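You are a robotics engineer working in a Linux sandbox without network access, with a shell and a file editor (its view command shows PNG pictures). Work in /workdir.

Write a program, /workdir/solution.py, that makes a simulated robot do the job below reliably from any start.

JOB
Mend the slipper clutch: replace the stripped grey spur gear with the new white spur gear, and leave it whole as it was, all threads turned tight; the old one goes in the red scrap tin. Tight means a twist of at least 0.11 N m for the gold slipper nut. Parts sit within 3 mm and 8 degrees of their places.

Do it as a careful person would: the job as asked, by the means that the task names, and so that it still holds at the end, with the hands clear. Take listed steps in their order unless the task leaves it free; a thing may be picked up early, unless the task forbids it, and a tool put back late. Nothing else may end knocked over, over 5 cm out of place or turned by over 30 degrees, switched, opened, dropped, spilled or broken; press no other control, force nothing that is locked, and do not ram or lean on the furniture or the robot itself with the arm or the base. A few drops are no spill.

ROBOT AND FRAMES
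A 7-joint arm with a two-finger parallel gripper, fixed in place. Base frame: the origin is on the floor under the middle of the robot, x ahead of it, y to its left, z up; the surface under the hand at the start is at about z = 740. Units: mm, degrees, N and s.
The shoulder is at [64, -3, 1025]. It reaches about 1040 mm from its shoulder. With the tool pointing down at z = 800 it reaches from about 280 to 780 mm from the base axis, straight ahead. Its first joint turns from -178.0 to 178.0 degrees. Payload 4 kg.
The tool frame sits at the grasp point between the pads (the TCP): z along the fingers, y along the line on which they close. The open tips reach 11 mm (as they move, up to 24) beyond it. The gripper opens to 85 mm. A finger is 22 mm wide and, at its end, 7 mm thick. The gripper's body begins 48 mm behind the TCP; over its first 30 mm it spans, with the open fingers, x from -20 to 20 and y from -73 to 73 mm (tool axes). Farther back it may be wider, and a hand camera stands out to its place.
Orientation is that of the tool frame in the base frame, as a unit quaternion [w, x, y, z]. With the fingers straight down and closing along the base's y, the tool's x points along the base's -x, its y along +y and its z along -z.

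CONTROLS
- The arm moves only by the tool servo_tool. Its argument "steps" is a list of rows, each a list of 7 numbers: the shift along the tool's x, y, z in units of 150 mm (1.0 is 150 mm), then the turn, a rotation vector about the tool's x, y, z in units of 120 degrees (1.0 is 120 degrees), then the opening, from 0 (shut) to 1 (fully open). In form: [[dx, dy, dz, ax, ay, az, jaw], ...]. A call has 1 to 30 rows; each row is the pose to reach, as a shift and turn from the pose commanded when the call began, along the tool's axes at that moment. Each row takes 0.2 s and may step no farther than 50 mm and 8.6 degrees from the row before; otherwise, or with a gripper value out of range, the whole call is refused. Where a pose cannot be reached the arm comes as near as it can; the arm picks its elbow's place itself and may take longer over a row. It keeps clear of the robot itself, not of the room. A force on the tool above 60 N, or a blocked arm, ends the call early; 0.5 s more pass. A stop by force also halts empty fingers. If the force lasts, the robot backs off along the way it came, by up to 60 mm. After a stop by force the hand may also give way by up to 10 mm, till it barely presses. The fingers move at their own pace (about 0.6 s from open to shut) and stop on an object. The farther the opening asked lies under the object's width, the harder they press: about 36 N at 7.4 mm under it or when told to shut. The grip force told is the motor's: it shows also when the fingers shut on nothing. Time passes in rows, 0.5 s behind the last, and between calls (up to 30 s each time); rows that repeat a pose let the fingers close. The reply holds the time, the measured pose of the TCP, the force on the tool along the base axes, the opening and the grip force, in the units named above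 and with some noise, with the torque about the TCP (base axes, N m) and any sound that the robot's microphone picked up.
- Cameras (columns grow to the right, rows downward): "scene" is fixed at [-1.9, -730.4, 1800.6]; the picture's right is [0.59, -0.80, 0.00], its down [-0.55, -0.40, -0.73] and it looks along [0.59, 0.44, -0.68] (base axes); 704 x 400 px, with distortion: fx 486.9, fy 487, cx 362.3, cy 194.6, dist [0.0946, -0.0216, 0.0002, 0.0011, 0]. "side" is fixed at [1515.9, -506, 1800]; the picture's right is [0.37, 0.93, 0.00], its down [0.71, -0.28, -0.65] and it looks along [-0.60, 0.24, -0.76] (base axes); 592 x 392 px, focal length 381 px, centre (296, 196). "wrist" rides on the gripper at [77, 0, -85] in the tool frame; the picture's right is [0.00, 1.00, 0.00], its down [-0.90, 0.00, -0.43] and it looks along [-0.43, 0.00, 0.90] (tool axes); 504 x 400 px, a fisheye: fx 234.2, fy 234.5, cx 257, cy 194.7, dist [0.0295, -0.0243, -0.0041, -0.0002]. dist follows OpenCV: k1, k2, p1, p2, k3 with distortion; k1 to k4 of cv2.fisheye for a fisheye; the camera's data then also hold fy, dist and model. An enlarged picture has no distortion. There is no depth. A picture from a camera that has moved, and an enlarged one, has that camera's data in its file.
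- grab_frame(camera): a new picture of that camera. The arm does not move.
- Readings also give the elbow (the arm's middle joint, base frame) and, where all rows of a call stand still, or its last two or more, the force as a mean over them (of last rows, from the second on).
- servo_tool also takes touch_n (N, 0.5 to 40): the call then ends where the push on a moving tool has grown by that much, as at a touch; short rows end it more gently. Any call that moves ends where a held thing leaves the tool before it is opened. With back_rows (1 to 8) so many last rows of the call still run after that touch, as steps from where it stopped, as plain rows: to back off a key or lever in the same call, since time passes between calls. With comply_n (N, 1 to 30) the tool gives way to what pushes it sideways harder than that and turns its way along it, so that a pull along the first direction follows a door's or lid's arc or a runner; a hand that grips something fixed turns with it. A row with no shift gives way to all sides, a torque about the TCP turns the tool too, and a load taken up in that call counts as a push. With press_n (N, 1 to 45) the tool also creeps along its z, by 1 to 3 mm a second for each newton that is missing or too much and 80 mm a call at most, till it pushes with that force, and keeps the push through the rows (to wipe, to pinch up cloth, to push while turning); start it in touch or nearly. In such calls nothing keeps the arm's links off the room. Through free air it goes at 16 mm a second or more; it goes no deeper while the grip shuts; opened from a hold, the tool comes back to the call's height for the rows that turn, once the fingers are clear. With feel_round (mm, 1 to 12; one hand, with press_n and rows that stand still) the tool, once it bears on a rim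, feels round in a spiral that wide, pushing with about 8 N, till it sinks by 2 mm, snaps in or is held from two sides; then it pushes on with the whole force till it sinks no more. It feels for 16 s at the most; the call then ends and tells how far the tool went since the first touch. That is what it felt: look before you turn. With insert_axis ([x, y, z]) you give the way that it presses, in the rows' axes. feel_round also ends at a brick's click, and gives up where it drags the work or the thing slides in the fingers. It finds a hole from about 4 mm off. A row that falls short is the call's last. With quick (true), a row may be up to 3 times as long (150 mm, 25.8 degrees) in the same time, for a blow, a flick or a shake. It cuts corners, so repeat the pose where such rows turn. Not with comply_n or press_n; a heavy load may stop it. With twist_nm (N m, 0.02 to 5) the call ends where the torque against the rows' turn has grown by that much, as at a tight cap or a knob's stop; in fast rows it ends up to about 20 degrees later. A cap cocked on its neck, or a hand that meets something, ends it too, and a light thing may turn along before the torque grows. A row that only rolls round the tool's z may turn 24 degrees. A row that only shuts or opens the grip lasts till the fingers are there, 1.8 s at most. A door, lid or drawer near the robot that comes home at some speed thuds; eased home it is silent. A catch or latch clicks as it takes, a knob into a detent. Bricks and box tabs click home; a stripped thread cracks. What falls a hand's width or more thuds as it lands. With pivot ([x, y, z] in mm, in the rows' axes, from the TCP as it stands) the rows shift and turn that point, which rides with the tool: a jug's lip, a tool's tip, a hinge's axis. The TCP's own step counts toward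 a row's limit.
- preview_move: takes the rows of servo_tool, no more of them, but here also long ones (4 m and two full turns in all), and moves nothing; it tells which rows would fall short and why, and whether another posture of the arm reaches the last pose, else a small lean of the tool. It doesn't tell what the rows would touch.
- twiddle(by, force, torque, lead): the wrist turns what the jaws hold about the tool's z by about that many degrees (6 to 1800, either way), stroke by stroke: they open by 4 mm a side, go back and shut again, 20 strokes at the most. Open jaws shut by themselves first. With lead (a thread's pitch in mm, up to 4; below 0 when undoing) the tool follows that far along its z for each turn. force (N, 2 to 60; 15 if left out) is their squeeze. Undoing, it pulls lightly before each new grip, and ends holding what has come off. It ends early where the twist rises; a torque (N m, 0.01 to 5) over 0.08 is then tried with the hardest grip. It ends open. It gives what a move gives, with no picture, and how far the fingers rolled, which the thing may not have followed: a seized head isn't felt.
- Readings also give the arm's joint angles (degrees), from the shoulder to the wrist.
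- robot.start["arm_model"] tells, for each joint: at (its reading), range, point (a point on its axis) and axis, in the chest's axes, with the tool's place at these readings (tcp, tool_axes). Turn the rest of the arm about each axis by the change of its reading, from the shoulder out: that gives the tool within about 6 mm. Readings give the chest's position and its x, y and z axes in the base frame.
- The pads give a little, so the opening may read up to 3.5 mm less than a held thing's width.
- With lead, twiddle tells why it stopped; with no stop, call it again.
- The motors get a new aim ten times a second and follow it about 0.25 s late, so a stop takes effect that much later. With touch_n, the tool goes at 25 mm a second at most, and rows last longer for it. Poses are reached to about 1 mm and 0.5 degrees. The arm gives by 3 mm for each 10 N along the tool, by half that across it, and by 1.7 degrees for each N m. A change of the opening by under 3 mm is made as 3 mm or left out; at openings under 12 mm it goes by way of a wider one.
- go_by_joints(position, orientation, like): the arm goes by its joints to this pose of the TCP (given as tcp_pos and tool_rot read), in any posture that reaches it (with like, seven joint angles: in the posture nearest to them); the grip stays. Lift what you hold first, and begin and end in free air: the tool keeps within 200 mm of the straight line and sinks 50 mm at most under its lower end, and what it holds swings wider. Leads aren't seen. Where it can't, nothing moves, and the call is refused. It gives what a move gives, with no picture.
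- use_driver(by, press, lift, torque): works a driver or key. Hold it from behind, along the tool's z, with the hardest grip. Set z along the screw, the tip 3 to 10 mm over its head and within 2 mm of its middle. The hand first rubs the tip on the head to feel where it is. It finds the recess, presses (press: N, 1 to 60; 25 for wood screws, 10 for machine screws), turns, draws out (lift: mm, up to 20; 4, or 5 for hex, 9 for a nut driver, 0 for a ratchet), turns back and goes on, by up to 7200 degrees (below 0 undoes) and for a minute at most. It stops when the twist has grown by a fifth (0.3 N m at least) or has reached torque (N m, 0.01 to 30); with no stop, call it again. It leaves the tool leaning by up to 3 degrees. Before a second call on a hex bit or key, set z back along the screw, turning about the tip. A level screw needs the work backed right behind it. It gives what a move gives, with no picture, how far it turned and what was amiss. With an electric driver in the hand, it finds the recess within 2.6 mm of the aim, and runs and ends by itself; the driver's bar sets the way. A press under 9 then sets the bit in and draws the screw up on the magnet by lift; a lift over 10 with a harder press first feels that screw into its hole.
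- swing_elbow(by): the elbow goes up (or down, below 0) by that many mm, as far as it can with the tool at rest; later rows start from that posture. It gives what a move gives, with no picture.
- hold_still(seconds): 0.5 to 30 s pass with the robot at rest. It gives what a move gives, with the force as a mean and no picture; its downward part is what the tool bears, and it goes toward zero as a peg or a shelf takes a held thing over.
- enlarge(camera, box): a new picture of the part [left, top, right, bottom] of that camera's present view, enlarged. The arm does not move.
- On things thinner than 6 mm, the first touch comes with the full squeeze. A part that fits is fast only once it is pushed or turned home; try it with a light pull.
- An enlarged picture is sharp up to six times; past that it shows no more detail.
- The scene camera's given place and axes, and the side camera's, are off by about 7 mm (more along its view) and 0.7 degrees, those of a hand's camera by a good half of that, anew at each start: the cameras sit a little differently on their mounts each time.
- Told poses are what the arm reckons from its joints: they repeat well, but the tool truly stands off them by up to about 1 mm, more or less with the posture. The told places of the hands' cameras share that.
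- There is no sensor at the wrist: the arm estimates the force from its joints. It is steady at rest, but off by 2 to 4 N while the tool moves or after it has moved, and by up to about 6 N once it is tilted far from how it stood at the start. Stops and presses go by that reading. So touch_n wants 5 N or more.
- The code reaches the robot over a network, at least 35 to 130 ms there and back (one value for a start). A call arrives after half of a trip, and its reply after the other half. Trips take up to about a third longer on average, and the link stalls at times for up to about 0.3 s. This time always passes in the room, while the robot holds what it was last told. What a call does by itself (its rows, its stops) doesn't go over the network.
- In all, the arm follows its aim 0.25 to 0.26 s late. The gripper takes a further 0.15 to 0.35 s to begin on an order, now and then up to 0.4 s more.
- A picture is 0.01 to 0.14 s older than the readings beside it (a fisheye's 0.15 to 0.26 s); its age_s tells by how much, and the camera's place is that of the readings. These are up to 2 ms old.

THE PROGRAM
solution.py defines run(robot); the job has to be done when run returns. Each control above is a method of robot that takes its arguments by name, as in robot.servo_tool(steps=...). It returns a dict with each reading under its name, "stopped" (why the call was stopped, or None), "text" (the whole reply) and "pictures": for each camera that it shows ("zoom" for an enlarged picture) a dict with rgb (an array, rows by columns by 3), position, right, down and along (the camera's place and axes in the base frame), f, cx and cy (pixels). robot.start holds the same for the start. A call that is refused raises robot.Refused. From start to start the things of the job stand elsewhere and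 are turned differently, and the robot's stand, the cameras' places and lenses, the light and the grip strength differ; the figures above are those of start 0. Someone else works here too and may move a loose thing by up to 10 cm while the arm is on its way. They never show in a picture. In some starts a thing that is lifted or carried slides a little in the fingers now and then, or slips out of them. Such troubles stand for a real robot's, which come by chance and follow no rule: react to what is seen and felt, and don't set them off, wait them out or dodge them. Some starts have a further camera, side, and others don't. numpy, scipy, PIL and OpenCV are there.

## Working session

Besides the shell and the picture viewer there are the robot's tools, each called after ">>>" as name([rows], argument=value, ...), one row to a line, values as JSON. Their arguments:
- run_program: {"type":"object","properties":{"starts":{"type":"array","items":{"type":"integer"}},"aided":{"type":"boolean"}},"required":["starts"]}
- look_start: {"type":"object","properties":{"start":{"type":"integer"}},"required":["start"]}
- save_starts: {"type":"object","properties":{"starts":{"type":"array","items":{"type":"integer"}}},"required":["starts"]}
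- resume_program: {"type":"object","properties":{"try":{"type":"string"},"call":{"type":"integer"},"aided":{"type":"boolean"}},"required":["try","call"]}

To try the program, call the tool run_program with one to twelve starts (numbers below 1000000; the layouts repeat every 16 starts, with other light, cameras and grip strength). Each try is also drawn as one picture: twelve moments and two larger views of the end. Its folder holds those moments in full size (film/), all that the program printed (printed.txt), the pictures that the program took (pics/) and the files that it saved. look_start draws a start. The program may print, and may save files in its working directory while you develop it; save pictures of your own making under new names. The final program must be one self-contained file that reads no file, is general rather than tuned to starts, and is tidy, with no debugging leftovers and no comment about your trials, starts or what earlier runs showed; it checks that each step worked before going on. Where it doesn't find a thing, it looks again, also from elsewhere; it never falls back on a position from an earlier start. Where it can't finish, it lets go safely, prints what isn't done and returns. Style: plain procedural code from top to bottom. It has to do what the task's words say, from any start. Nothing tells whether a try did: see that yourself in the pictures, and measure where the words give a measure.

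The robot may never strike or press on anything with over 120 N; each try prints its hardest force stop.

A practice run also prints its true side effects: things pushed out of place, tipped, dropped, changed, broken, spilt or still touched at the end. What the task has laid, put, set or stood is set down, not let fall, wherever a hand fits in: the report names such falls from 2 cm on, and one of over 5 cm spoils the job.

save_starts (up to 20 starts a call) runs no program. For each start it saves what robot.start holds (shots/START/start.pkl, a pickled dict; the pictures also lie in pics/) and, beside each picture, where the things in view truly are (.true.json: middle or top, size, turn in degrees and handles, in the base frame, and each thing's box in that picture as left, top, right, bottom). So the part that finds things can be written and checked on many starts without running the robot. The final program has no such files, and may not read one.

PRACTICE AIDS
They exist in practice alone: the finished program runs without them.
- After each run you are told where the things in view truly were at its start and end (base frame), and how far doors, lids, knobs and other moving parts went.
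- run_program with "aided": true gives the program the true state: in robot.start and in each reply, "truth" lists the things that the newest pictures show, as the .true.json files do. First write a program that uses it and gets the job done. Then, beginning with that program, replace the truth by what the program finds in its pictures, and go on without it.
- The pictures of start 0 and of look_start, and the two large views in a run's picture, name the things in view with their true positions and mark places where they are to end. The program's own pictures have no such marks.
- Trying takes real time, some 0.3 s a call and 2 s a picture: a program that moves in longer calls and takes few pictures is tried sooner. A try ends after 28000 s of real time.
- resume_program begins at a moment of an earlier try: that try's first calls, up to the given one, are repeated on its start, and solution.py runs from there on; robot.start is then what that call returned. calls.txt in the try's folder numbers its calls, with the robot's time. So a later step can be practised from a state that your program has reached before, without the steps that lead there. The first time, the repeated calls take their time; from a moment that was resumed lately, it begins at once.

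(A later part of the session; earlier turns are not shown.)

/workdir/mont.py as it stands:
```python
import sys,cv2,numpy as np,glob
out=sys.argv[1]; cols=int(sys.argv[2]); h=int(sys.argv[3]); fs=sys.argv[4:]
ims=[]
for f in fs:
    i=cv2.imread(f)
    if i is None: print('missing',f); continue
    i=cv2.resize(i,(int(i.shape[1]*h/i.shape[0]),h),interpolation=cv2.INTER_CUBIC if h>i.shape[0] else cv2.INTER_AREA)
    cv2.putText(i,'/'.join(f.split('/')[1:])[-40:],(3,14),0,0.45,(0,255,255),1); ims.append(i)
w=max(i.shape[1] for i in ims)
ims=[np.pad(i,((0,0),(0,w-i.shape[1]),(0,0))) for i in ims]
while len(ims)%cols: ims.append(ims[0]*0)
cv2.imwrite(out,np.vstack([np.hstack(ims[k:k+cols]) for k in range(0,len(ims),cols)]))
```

View /workdir/m_wrist.png

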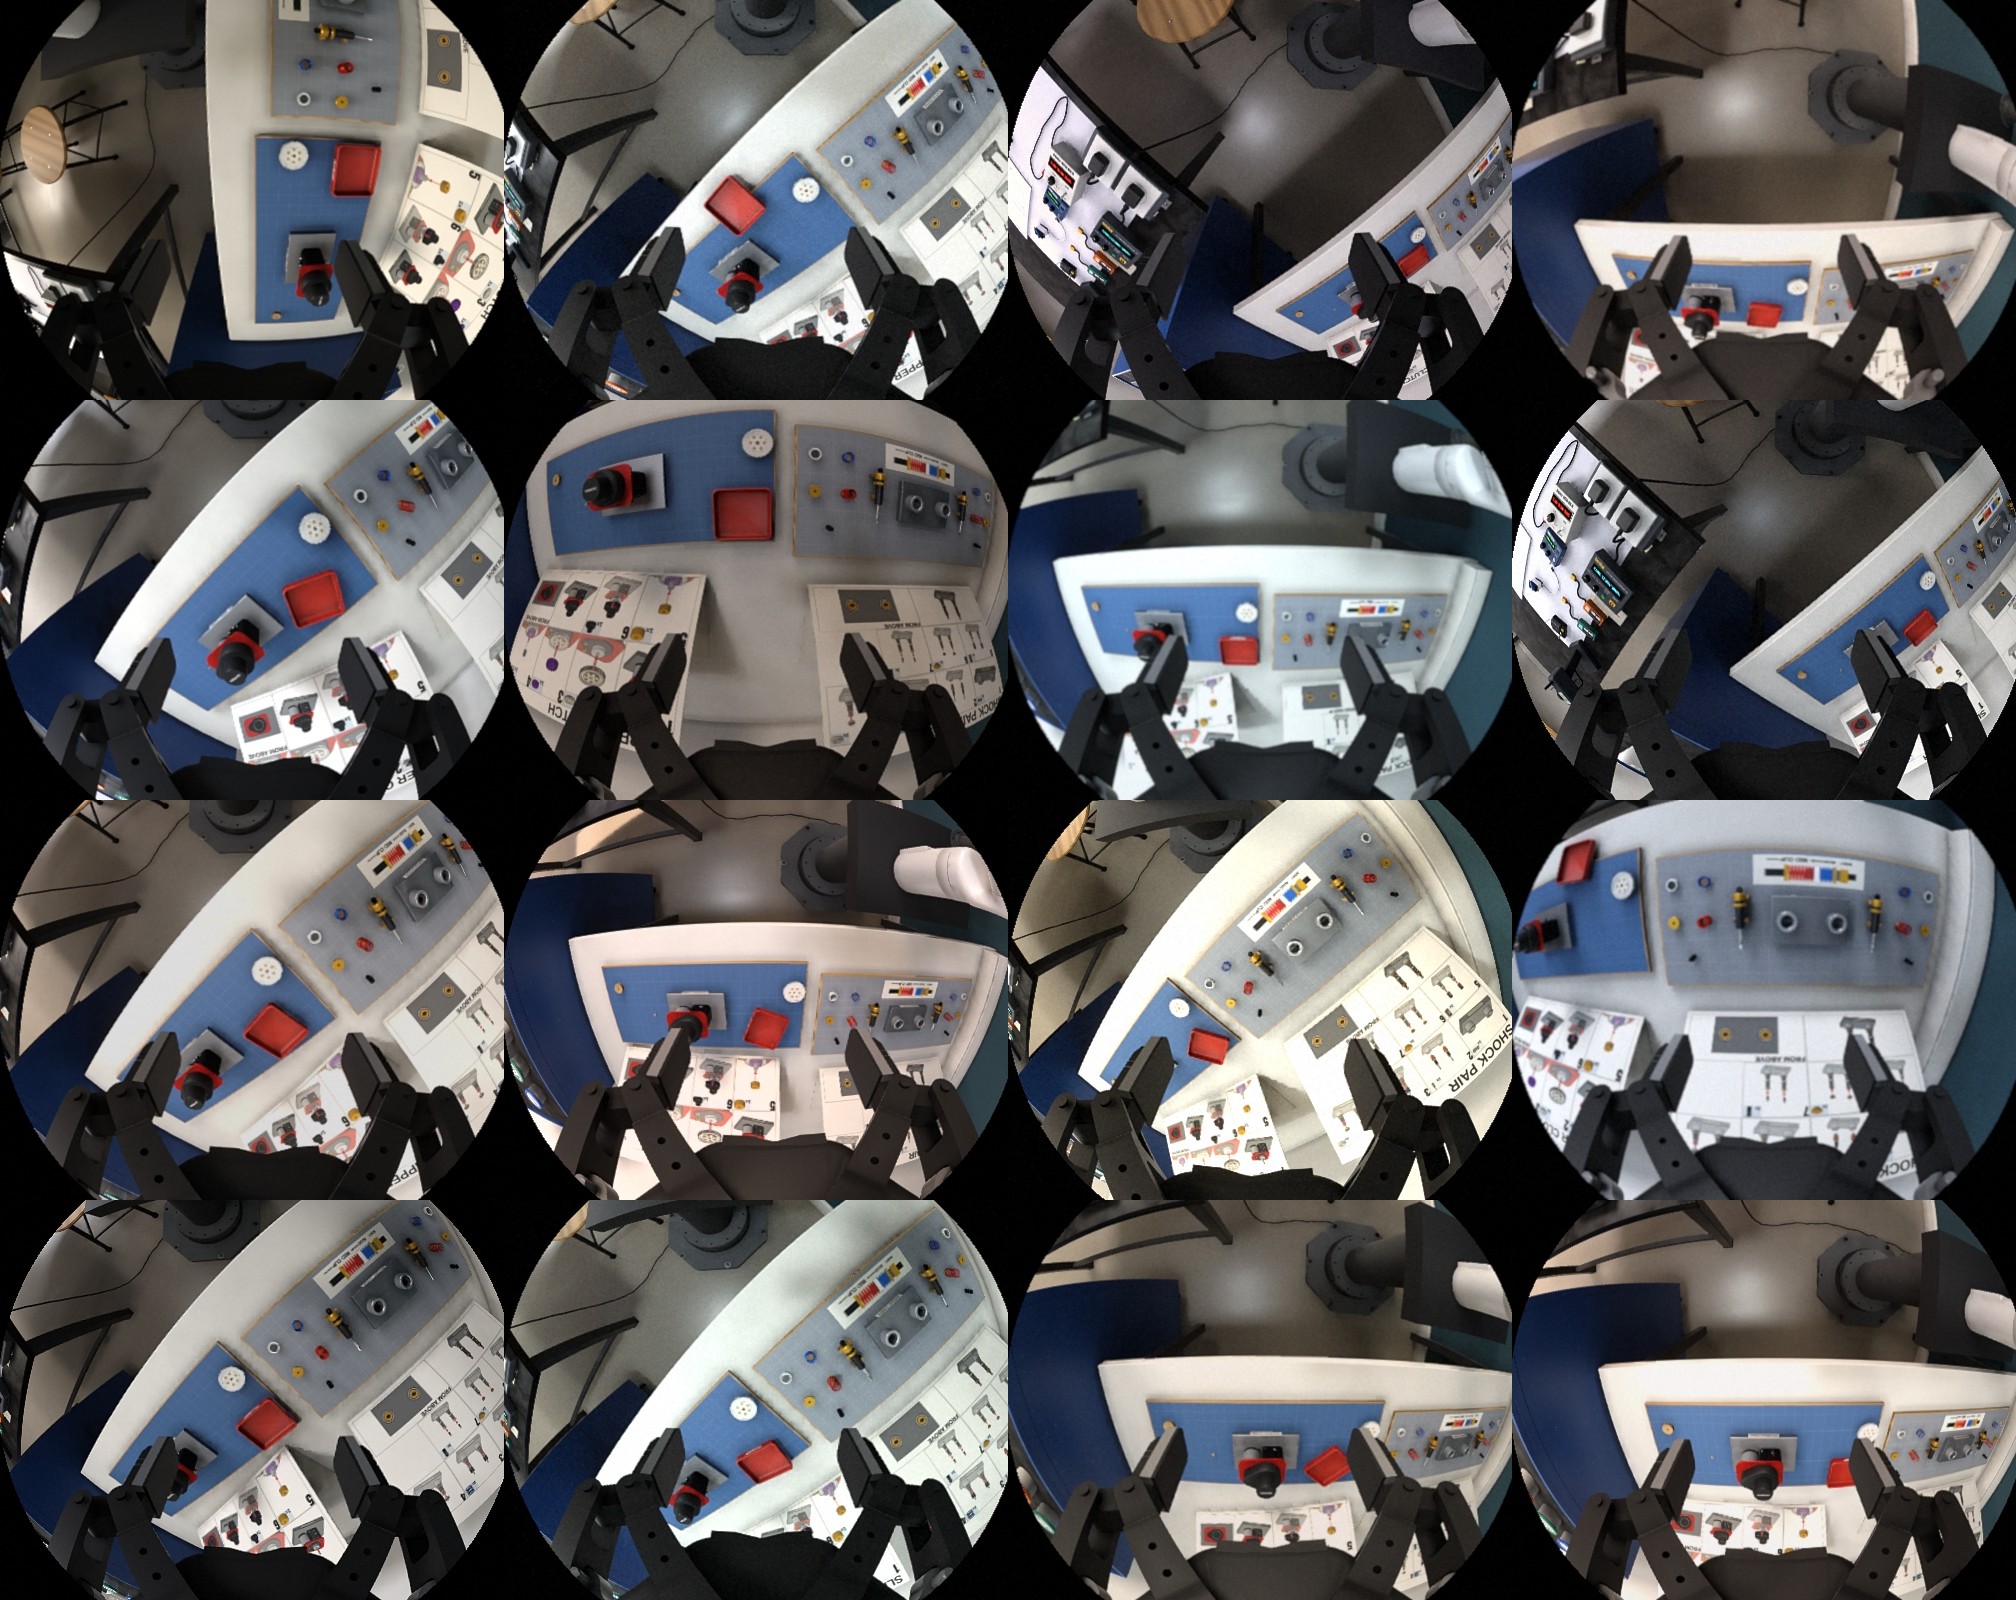

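View /workdir/m_scene.png

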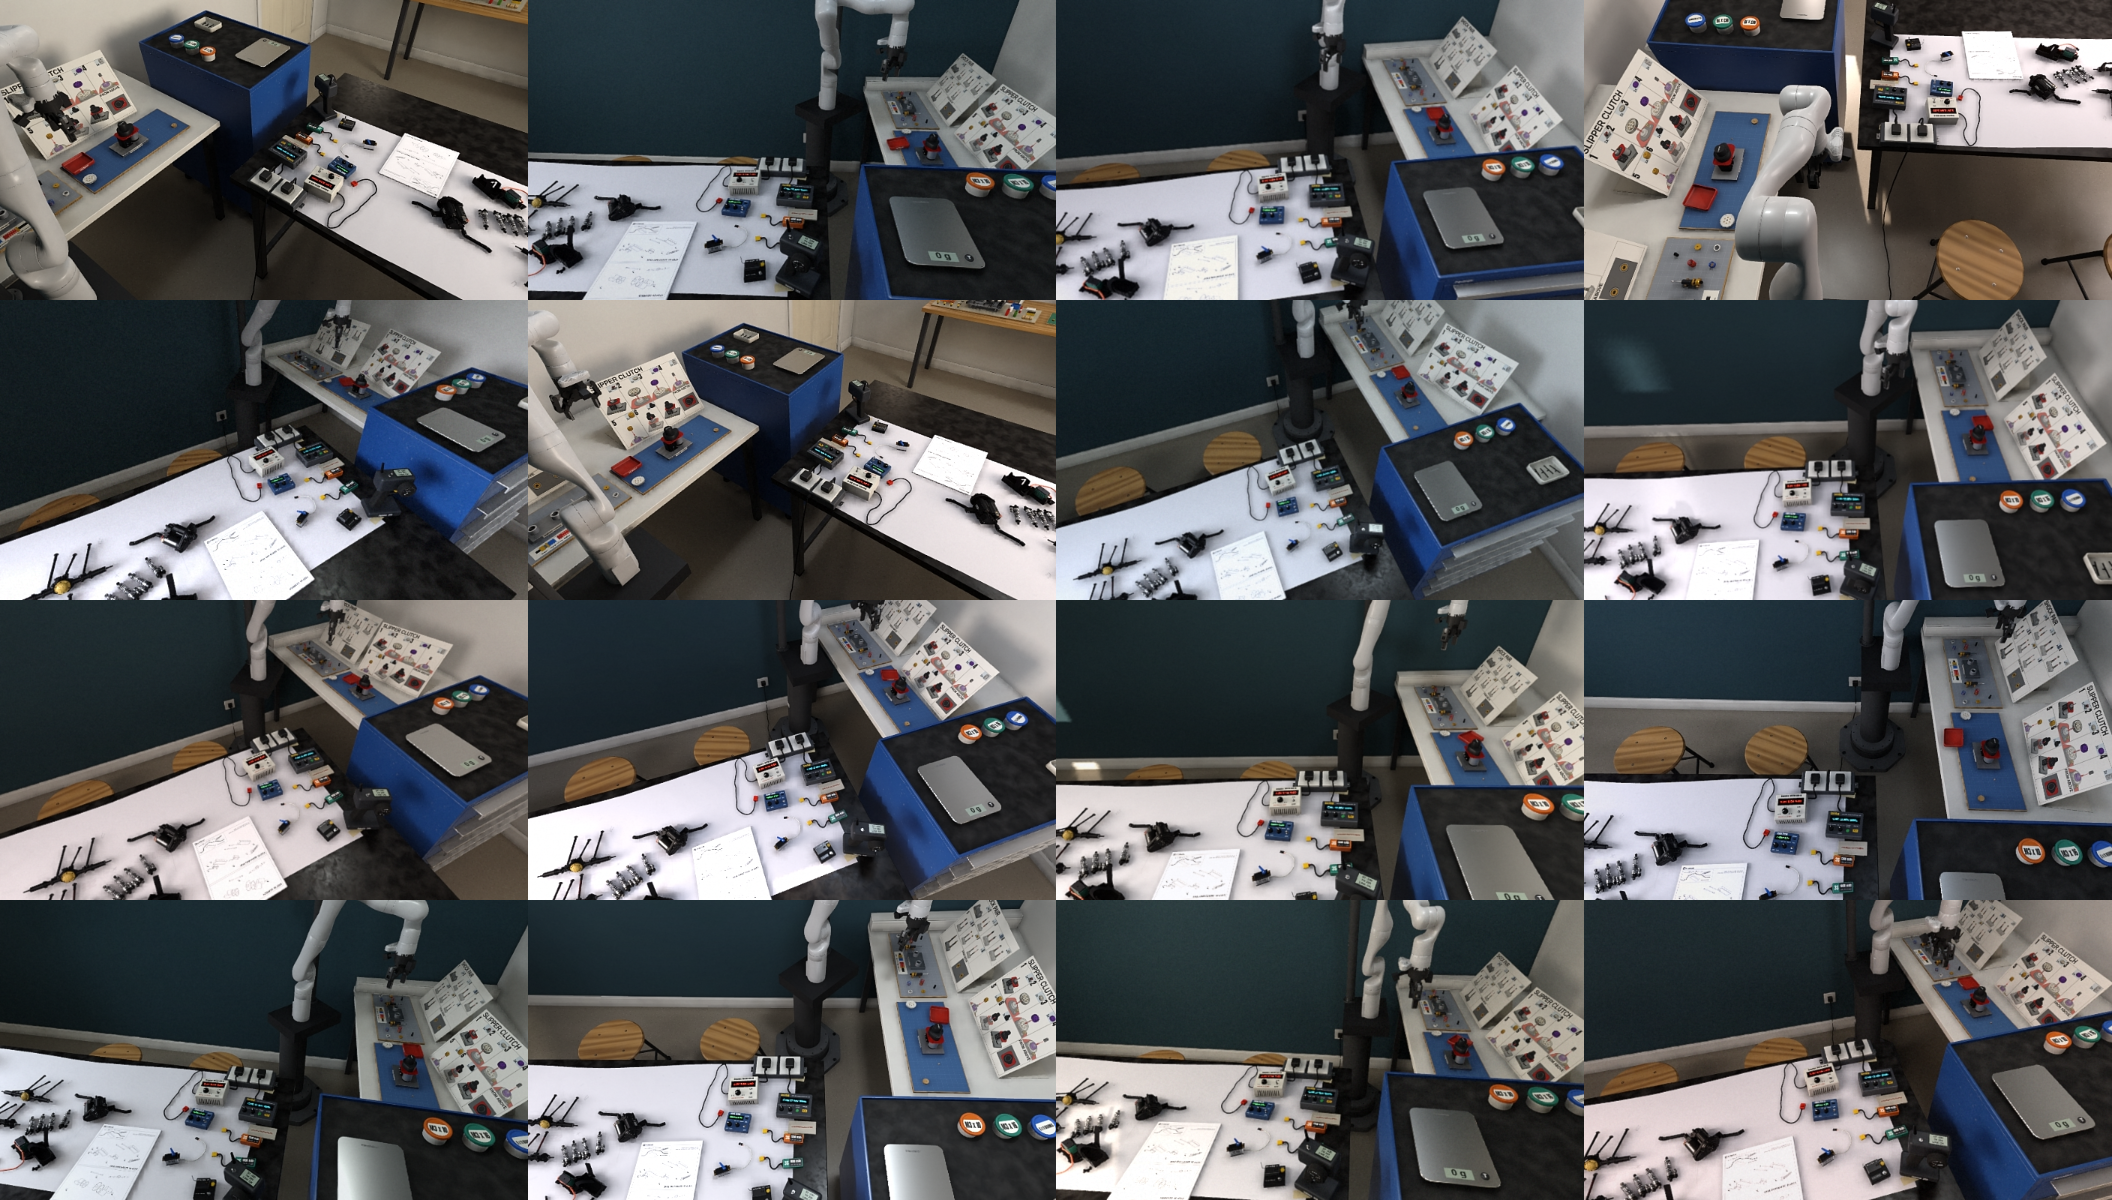

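```bash
cd /workdir && R=runs/011_start0; python mont.py m.png 5 400 $R/cov_over.png $R/cov_up.png $R/cov_left.png $R/cov2_over.png $R/cov_on.png $R/nut_left.png $R/nut2_over.png $R/nut2_up.png $R/nut_above.png $R/nut_on.png $R/spr_over.png $R/spr_up.png $R/spr2_over.png $R/spr2_above.png $R/spr2_fitted.png $R/pl_over.png $R/pl_up.png $R/pl2_over.png $R/pl2_above.png $R/pl2_fitted.png; python mont.py m2.png 5 400 $R/old_over.png $R/old_up.png $R/old_down.png $R/old_left.png $R/new_over.png $R/new_up.png $R/new_above.png $R/new_fitted.png $R/end.png $R/tight0.png runs/014_start1/wide.png runs/014_start1/wide2.png runs/014_start1/c0.png runs/014_start1/c1.png runs/014_start1/f10.png; python ls_starts.py 2>/dev/null | head -40; sed -n '/^def fit/,/^def run/p' $R/solution.py
```

```text
stopped None
text time: 0.0
tcp_pos: [326.6, 323.4, 1037.4]
tool_rot: [-0.001, 0.001, 1.0, -0.001]
wrist_force: [0.0, 0.0, 0.0]
moment: [0.0, 0.0, 0.0]
finger_gap: 85.1
gripper_force: 0.1
joint angles: [50.1, 16.0, -0.4, 89.1, 0.1, 75.0, 129.5]
elbow: [139.0, 86.0, 1429.1]
chest position: [-0.1, 0.0, 1024.6]
chest axes: [[1.0, 0.0, 0.0], [0.0, 1.0, 0.0], [0.0, 0.0, 1.0]]
time 0.0
tcp_pos [326.6, 323.4, 1037.4]
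tool_rot [-0.001, 0.001, 1.0, -0.001]
wrist_force [0.0, 0.0, 0.0]
moment [0.0, 0.0, 0.0]
finger_gap 85.1
gripper_force 0.1
joint angles [50.1, 16.0, -0.4, 89.1, 0.1, 75.0, 129.5]
elbow [139.0, 86.0, 1429.1]
chest position [-0.1, 0.0, 1024.6]
chest axes [[1.0, 0.0, 0.0], [0.0, 1.0, 0.0], [0.0, 0.0, 1.0]]
arm_model {'at': [50.06, 16.04, -0.35, 89.12, 0.11, 74.97, 129.47], 'range': [[-175.0, 175.0], [-126.0, 126.0], [-175.0, 175.0], [2.0, 145.0], [-175.0, 175.0], [-117.0, 117.0], [-175.0, 175.0]], 'point': [[60.0, 0.0, -128.4], [64.1, -3.5, 0.0], [106.3, 37.0, 202.2], [138.7, 85.7, 404.4], [262.0, 244.8, 349.9], [327.0, 323.7, 322.2], [326.6, 323.5, 154.7]], 'axis': [[0.0, 0.0, 1.0], [-0.7667, 0.6419, 0.0], [-0.1774, -0.2119, -0.9611], [-0.7705, 0.6374, 0.0017], [-0.6149, -0.744, 0.2615], [-0.7708, 0.637, -0.0002], [0.0013, 0.0018, 1.0]], 'slides': [False, False, False, False, False, False, False], 'tcp': [326.5, 323.3, 12.7], 'tool_axes': [[-1.0, 0.0019, 0.0013], [0.0019, 1.0, -0.0018], [-0.0013, -0.0018, -1.0]]}
{'position': array([ 249.8,  323.6, 1122.1]), 'right': array([ 2.e-03,  1.e+00, -7.e-04]), 'down': array([ 0.9034, -0.0015,  0.4287]), 'along': array([ 0.4287, -0.0014, -0.9034]), 'f': 234.2, 'cx': 257.0, 'cy': 194.7, 'fy': 234.5, 'dist': array([ 0.0295, -0.0243, -0.0041, -0.0002]), 'model': 'fisheye', 'age_s': 0.261}
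0 [326.6, 323.4, 1037.4] [-0.001, 0.001, 1.0, -0.001] ['scene', 'wrist', 'side'] (400, 504, 3)
     new white spur gear [350.0, 385.0, 761.0] [45.0, 45.0, 6.0] 0.0
     black gear cover [569.0, 433.0, 843.0] [68.0, 54.0, 50.0] 0.0
     red scrap tin [374.0, 495.0, 759.0] [90.0, 80.0, 18.0] 0.0
     test gearbox [562.0, 433.0, 804.0] [130.0, 90.0, 109.0] 0.0
     blue parts board [562.0, 433.0, 751.0] [480.0, 220.0, 22.0] 0.0
     grey parts board [52.0, 458.0, 753.0] [480.0, 220.0, 26.0] 0.0
    others ['white spring divider', 'short blue spring', 'gold spring cup', 'long red spring', 'gold shock body', 'black rod end', 'shock stand']
1 [459.6, -17.2, 1045.5] [0.0, 0.002, 1.0, 0.001] ['scene', 'wrist', 'side'] (400, 504, 3)
     new white spur gear [555.0, 60.0, 761.0] [45.0, 45.0, 6.0] -45.0
     black gear cover [744.0, -61.0, 843.0] [68.0, 54.0, 50.0] -45.0
     red scrap tin [588.0, -66.0, 758.0] [90.0, 80.0, 18.0] 49.0
     test gearbox [739.0, -56.0, 804.0] [130.0, 90.0, 109.0] -45.0
     blue parts board [739.0, -56.0, 751.0] [480.0, 220.0, 22.0] -45.0
    others ['white spring divider', 'short blue spring', 'gold spring cup', 'long red spring', 'gold shock body', 'black rod end', 'shock stand']
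def fit(xy, z, D, opening, name):
    move([*xy, 920], D)
    move([*xy, z + 34], D, step=25)
    zoom(name + '_above', [*xy, z+10], 60)
    for i in range(4):
        move([*xy, z - 3], D, step=2, touch_n=14)
        if S['p'][2] < z + 2: break
    zoom(name + '_fit', [*xy, z-20], 60)
    grip(opening)
    move([*xy, z + 40], D, step=10)
    zoom(name + '_fitted', [*xy, z-20], 50)
def run(robot):
```

View /workdir/m.png

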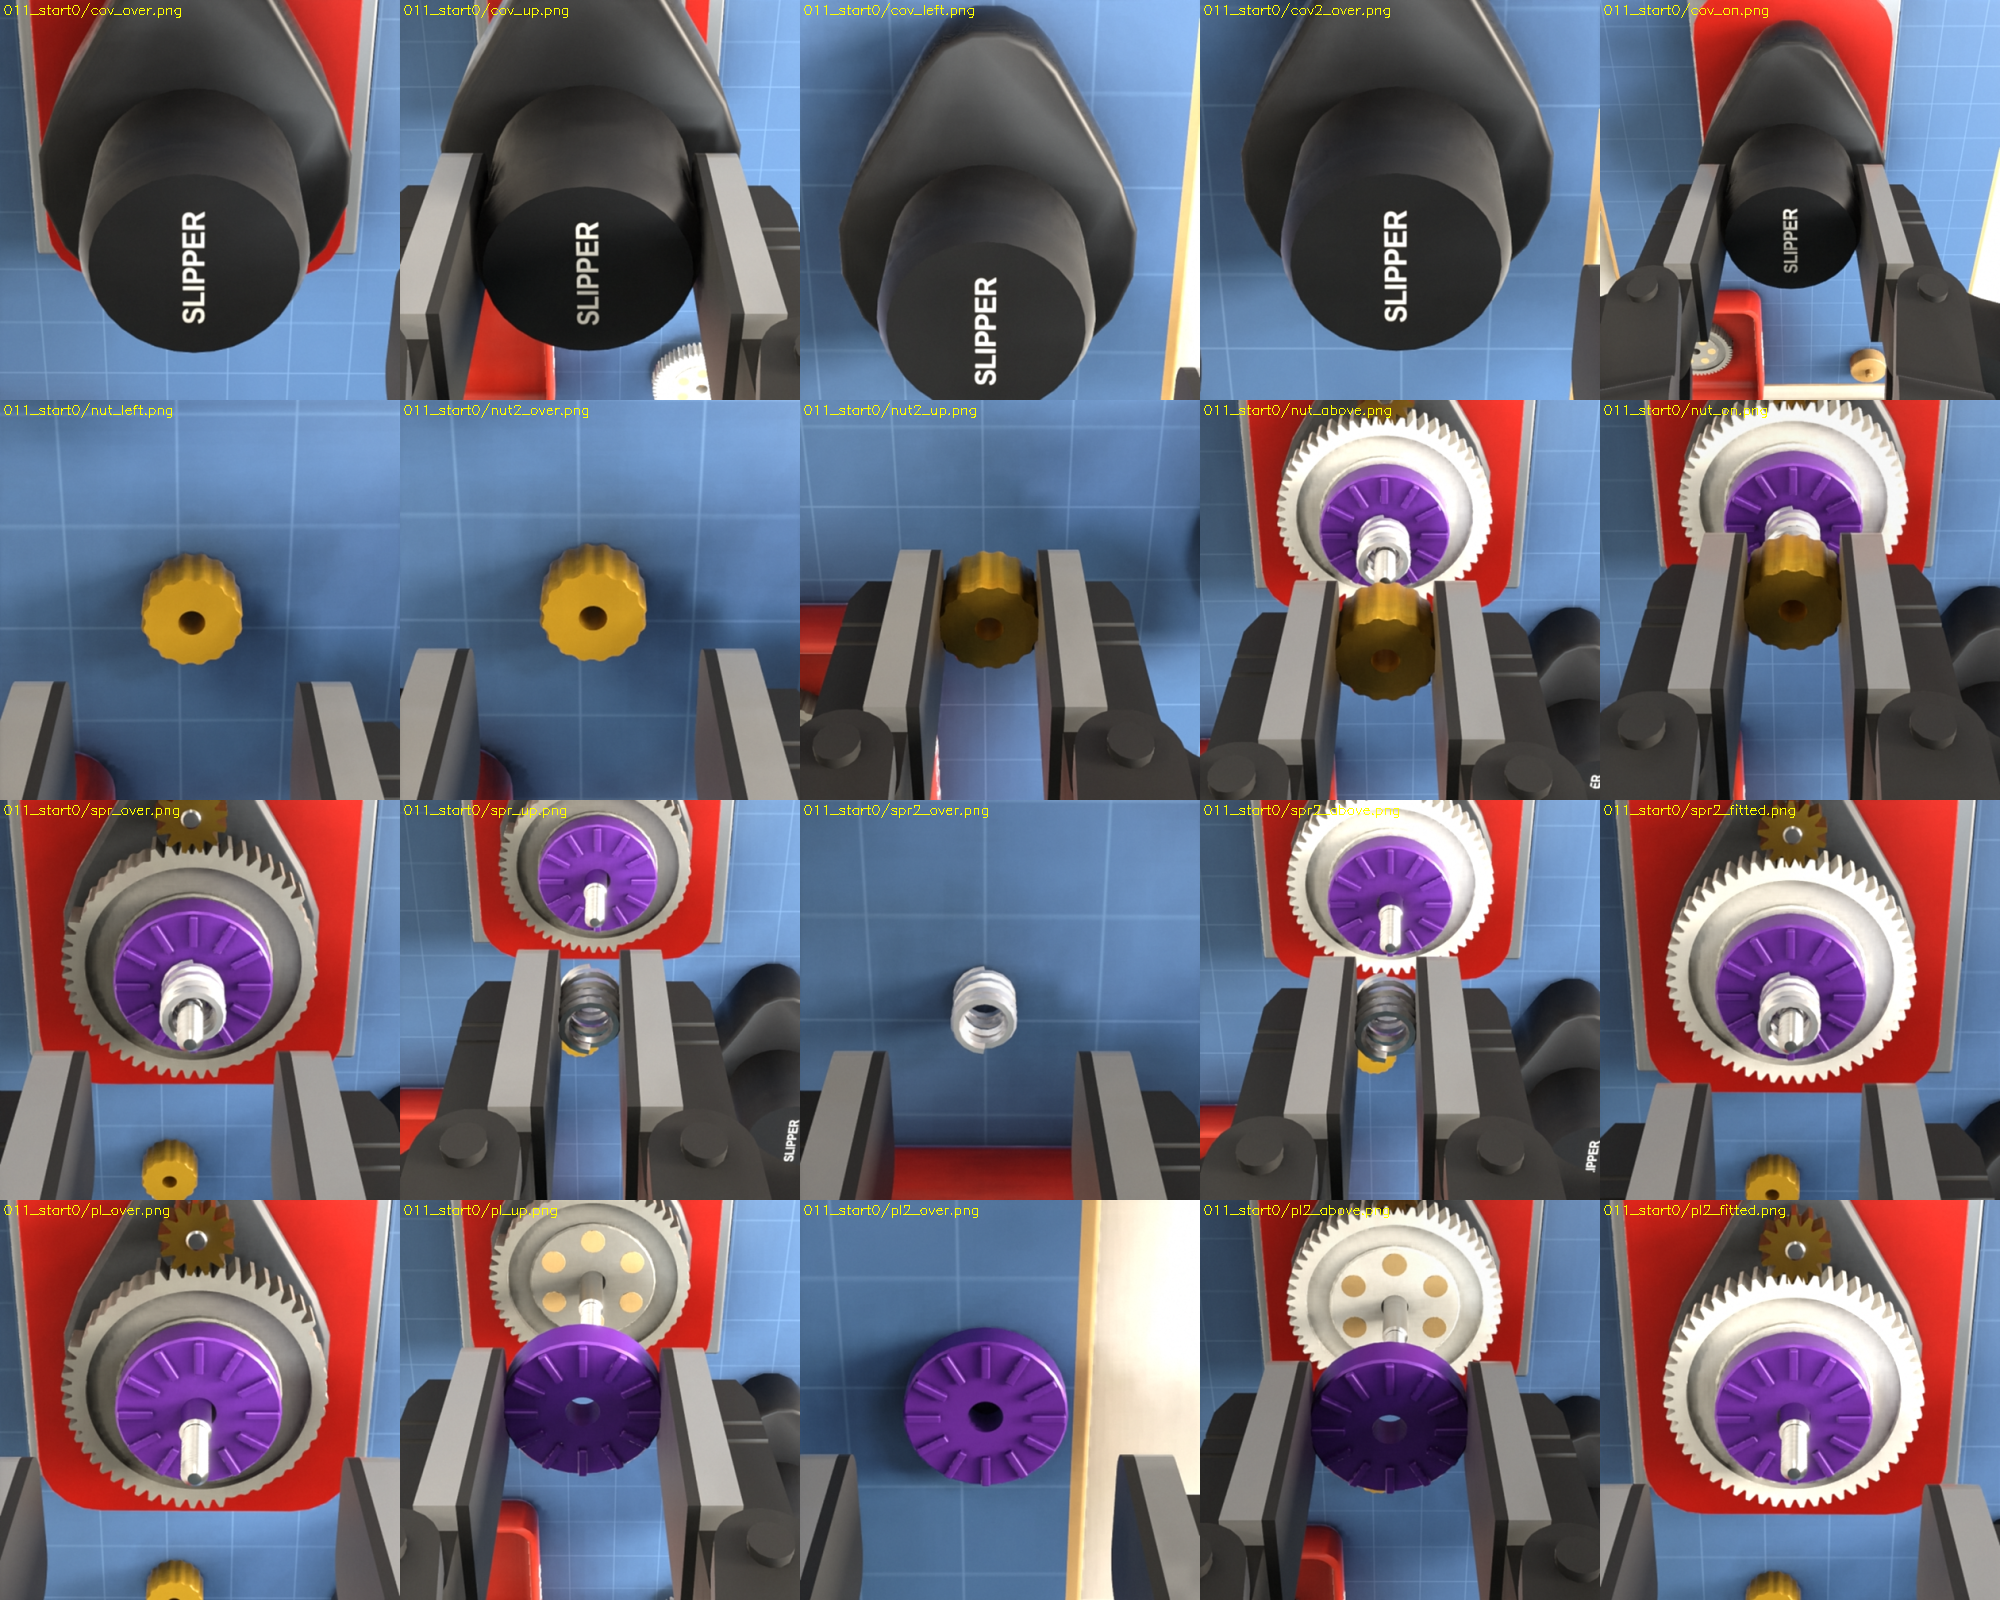

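View /workdir/m2.png

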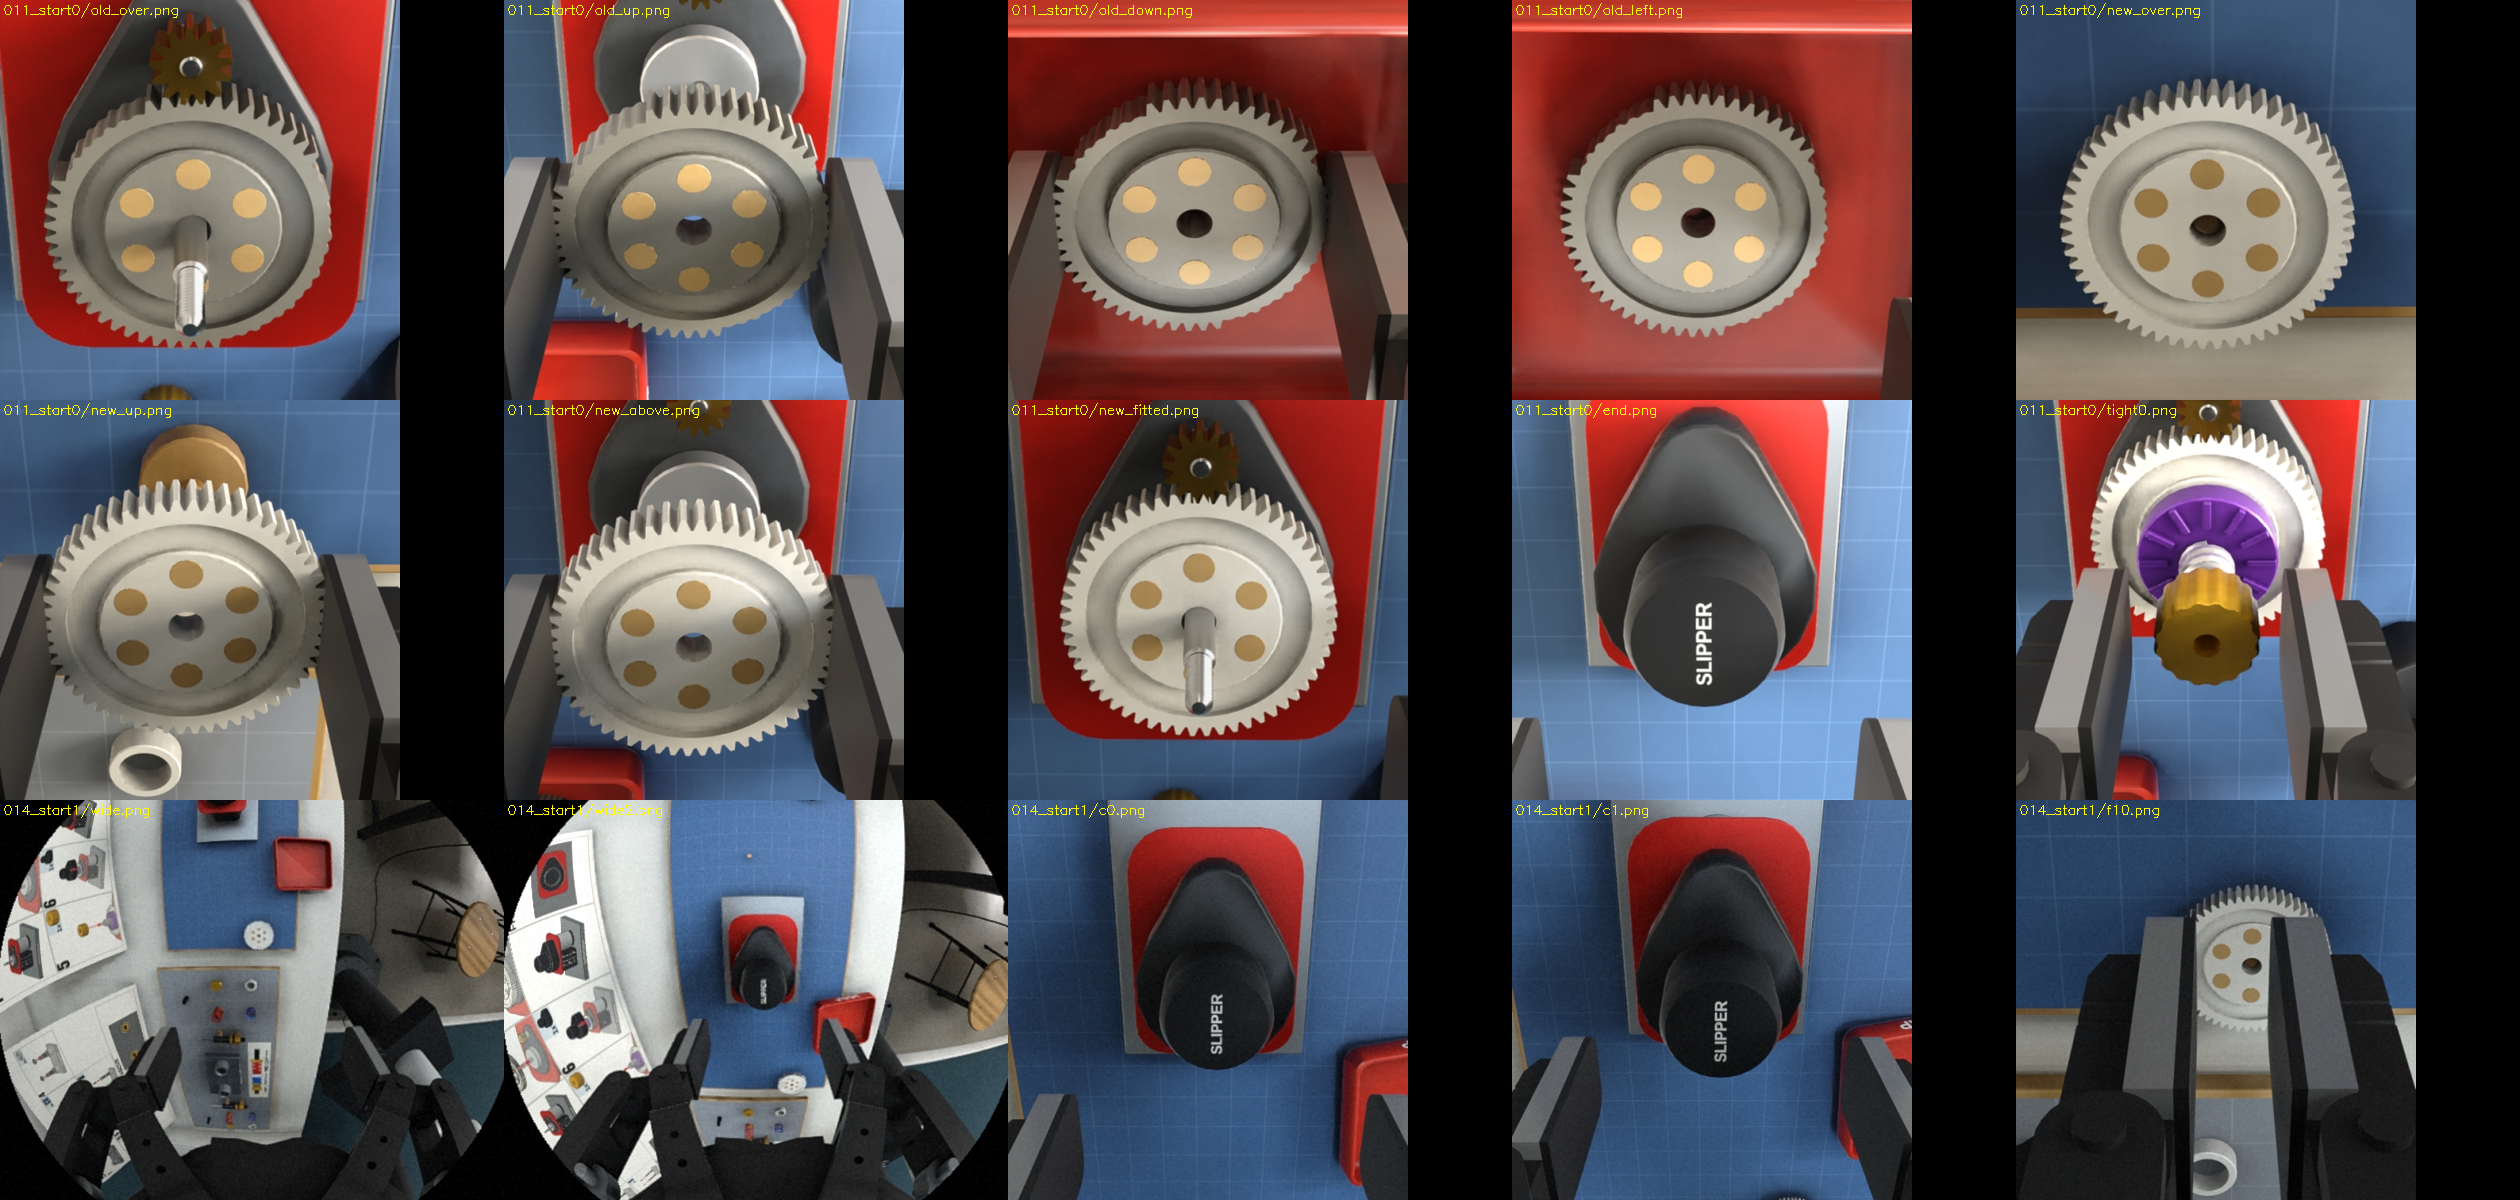

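```bash
cd /workdir && python dev/cal.py 2>&1 | grep -v '^ \[\|^\[\[' | head -30; cat > dev/geo.py <<'EOF'
import pickle, numpy as np, cv2, sys
from scipy.spatial.transform import Rotation as Rot
def axes(p): return np.array([p['right'], p['down'], p['along']]).T
def fix(p, x):
    R = p['R']; A = Rot.from_rotvec(R @ x[3:6], degrees=True).as_matrix() @ axes(p)
    return dict(p, position=p['position'] + R @ x[:3], right=A[:,0], down=A[:,1], along=A[:,2])
def proj(p, P):
    c = (P - p['position']) @ axes(p)
    return np.stack([p['cx'] + p['f'] * c[..., 0] / c[..., 2], p['cy'] + p['f'] * c[..., 1] / c[..., 2]], -1)
def top(p, c, z, half, res, grid=10):
    g = np.arange(-half, half + 1e-6, res); X, Y = np.meshgrid(c[0] + g, c[1] + g)
    uv = proj(p, np.stack([X, Y, X * 0 + z], -1)).astype(np.float32)
    im = cv2.remap(p['rgb'], uv[..., 0], uv[..., 1], cv2.INTER_LINEAR)[:, :, ::-1].copy()
    for v in np.arange(-(half // grid) * grid, half + 1, grid):
        k = int(round((v + half) / res))
        if k < len(im):
            im[k, ::4] = (0, 255, 0); im[::4, k] = (0, 255, 0)
    return im
EOF
```

```text
0 [-2.93  1.89  7.68 -0.24  0.42 -0.03  0.43 -0.68  0.1  -0.   -0.29] 
   sd [0.1  0.52 0.5  0.04 0.04 0.4  0.05 0.05 0.5  0.   0.4 ]
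0 [-2.87  1.81  7.74 -0.25  0.4  -0.03  0.45 -0.7   0.12  0.   -0.29] 
   sd [0.14 0.53 0.51 0.06 0.06 0.4  0.07 0.07 0.5  0.   0.4 ]
1 [-5.03 -2.55  1.57 -0.14 -0.04  0.01  0.47 -0.59  0.04  0.   -0.21] 
   sd [0.11 0.51 0.51 0.05 0.04 0.4  0.05 0.05 0.5  0.   0.4 ]
1 [-5.08 -2.62  1.64 -0.19 -0.04  0.02  0.45 -0.5   0.03 -0.   -0.23] 
   sd [0.15 0.52 0.51 0.06 0.06 0.4  0.07 0.07 0.5  0.   0.4 ]
2 [-4.35 -2.05  6.35 -0.53  0.13 -0.    0.12 -0.46  0.08  0.   -0.28] 
   sd [0.1  0.51 0.5  0.04 0.04 0.4  0.05 0.05 0.5  0.   0.4 ]
2 [-4.25 -1.88  6.45 -0.53  0.11  0.04  0.02 -0.62  0.07  0.   -0.33] 
   sd [0.14 0.53 0.51 0.06 0.06 0.4  0.07 0.07 0.5  0.   0.4 ]
3 [ 4.85  1.88 -6.63 -0.41  0.24 -0.02  0.54 -0.16 -0.12  0.    0.41] 
   sd [0.11 0.58 0.51 0.04 0.04 0.39 0.06 0.06 0.5  0.   0.39]
3 [ 4.81  1.89 -6.55 -0.4   0.24 -0.01  0.58 -0.17 -0.11  0.    0.4 ] 
   sd [0.15 0.6  0.52 0.06 0.06 0.4  0.08 0.07 0.5  0.   0.4 ]
5 [-0.   -1.36 -0.89 -0.05  0.21 -0.   -1.69  0.57 -0.05 -0.    0.04] 
   sd [0.11 0.54 0.51 0.04 0.04 0.4  0.05 0.06 0.5  0.   0.4 ]
5 [-0.02 -1.29 -0.94 -0.03  0.22 -0.02 -1.73  0.63 -0.04 -0.    0.05] 
   sd [0.15 0.56 0.51 0.06 0.06 0.4  0.08 0.07 0.5  0.   0.4 ]
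7 [-4.44 -1.75  2.11 -0.19  0.13  0.01  0.3  -0.32  0.02 -0.   -0.47] 
   sd [0.11 0.52 0.51 0.04 0.04 0.4  0.05 0.05 0.5  0.   0.4 ]
7 [-4.36 -1.73  2.23 -0.18  0.11  0.02  0.31 -0.36  0.03  0.   -0.47] 
   sd [0.15 0.53 0.51 0.06 0.06 0.4  0.07 0.07 0.5  0.   0.4 ]
```

```bash
cd /workdir && cat > dev/g1.py <<'EOF'
import sys; sys.path.insert(0,'dev')
from geo import *
x = np.array([-2.93,1.89,7.68,-0.24,0.42,-0.03])
L = lambda f: fix(pickle.load(open(f'runs/{f}.pkl','rb')), x)
A = (562.4, 432.4)
ims = [top(L('014_start0/c0'), (A[0]+10, A[1]), 818, 60, 0.15), top(L('014_start0/c0'), A, 868, 30, 0.075), top(L('011_start0/old_up'), A, 828, 30, 0.075), top(L('011_start0/nut2_over'), (450,440), 760, 15, 0.0375), top(L('011_start0/spr2_over'), (450,500), 762, 15, 0.0375), top(L('011_start0/pl2_over'), (620,340), 756, 15, 0.0375)]
ims = [i[:800,:800] for i in ims]
cv2.imwrite('m.png', np.vstack([np.hstack(ims[:3]), np.hstack(ims[3:])]))
EOF
python dev/g1.py
```

```text
(no output)
```

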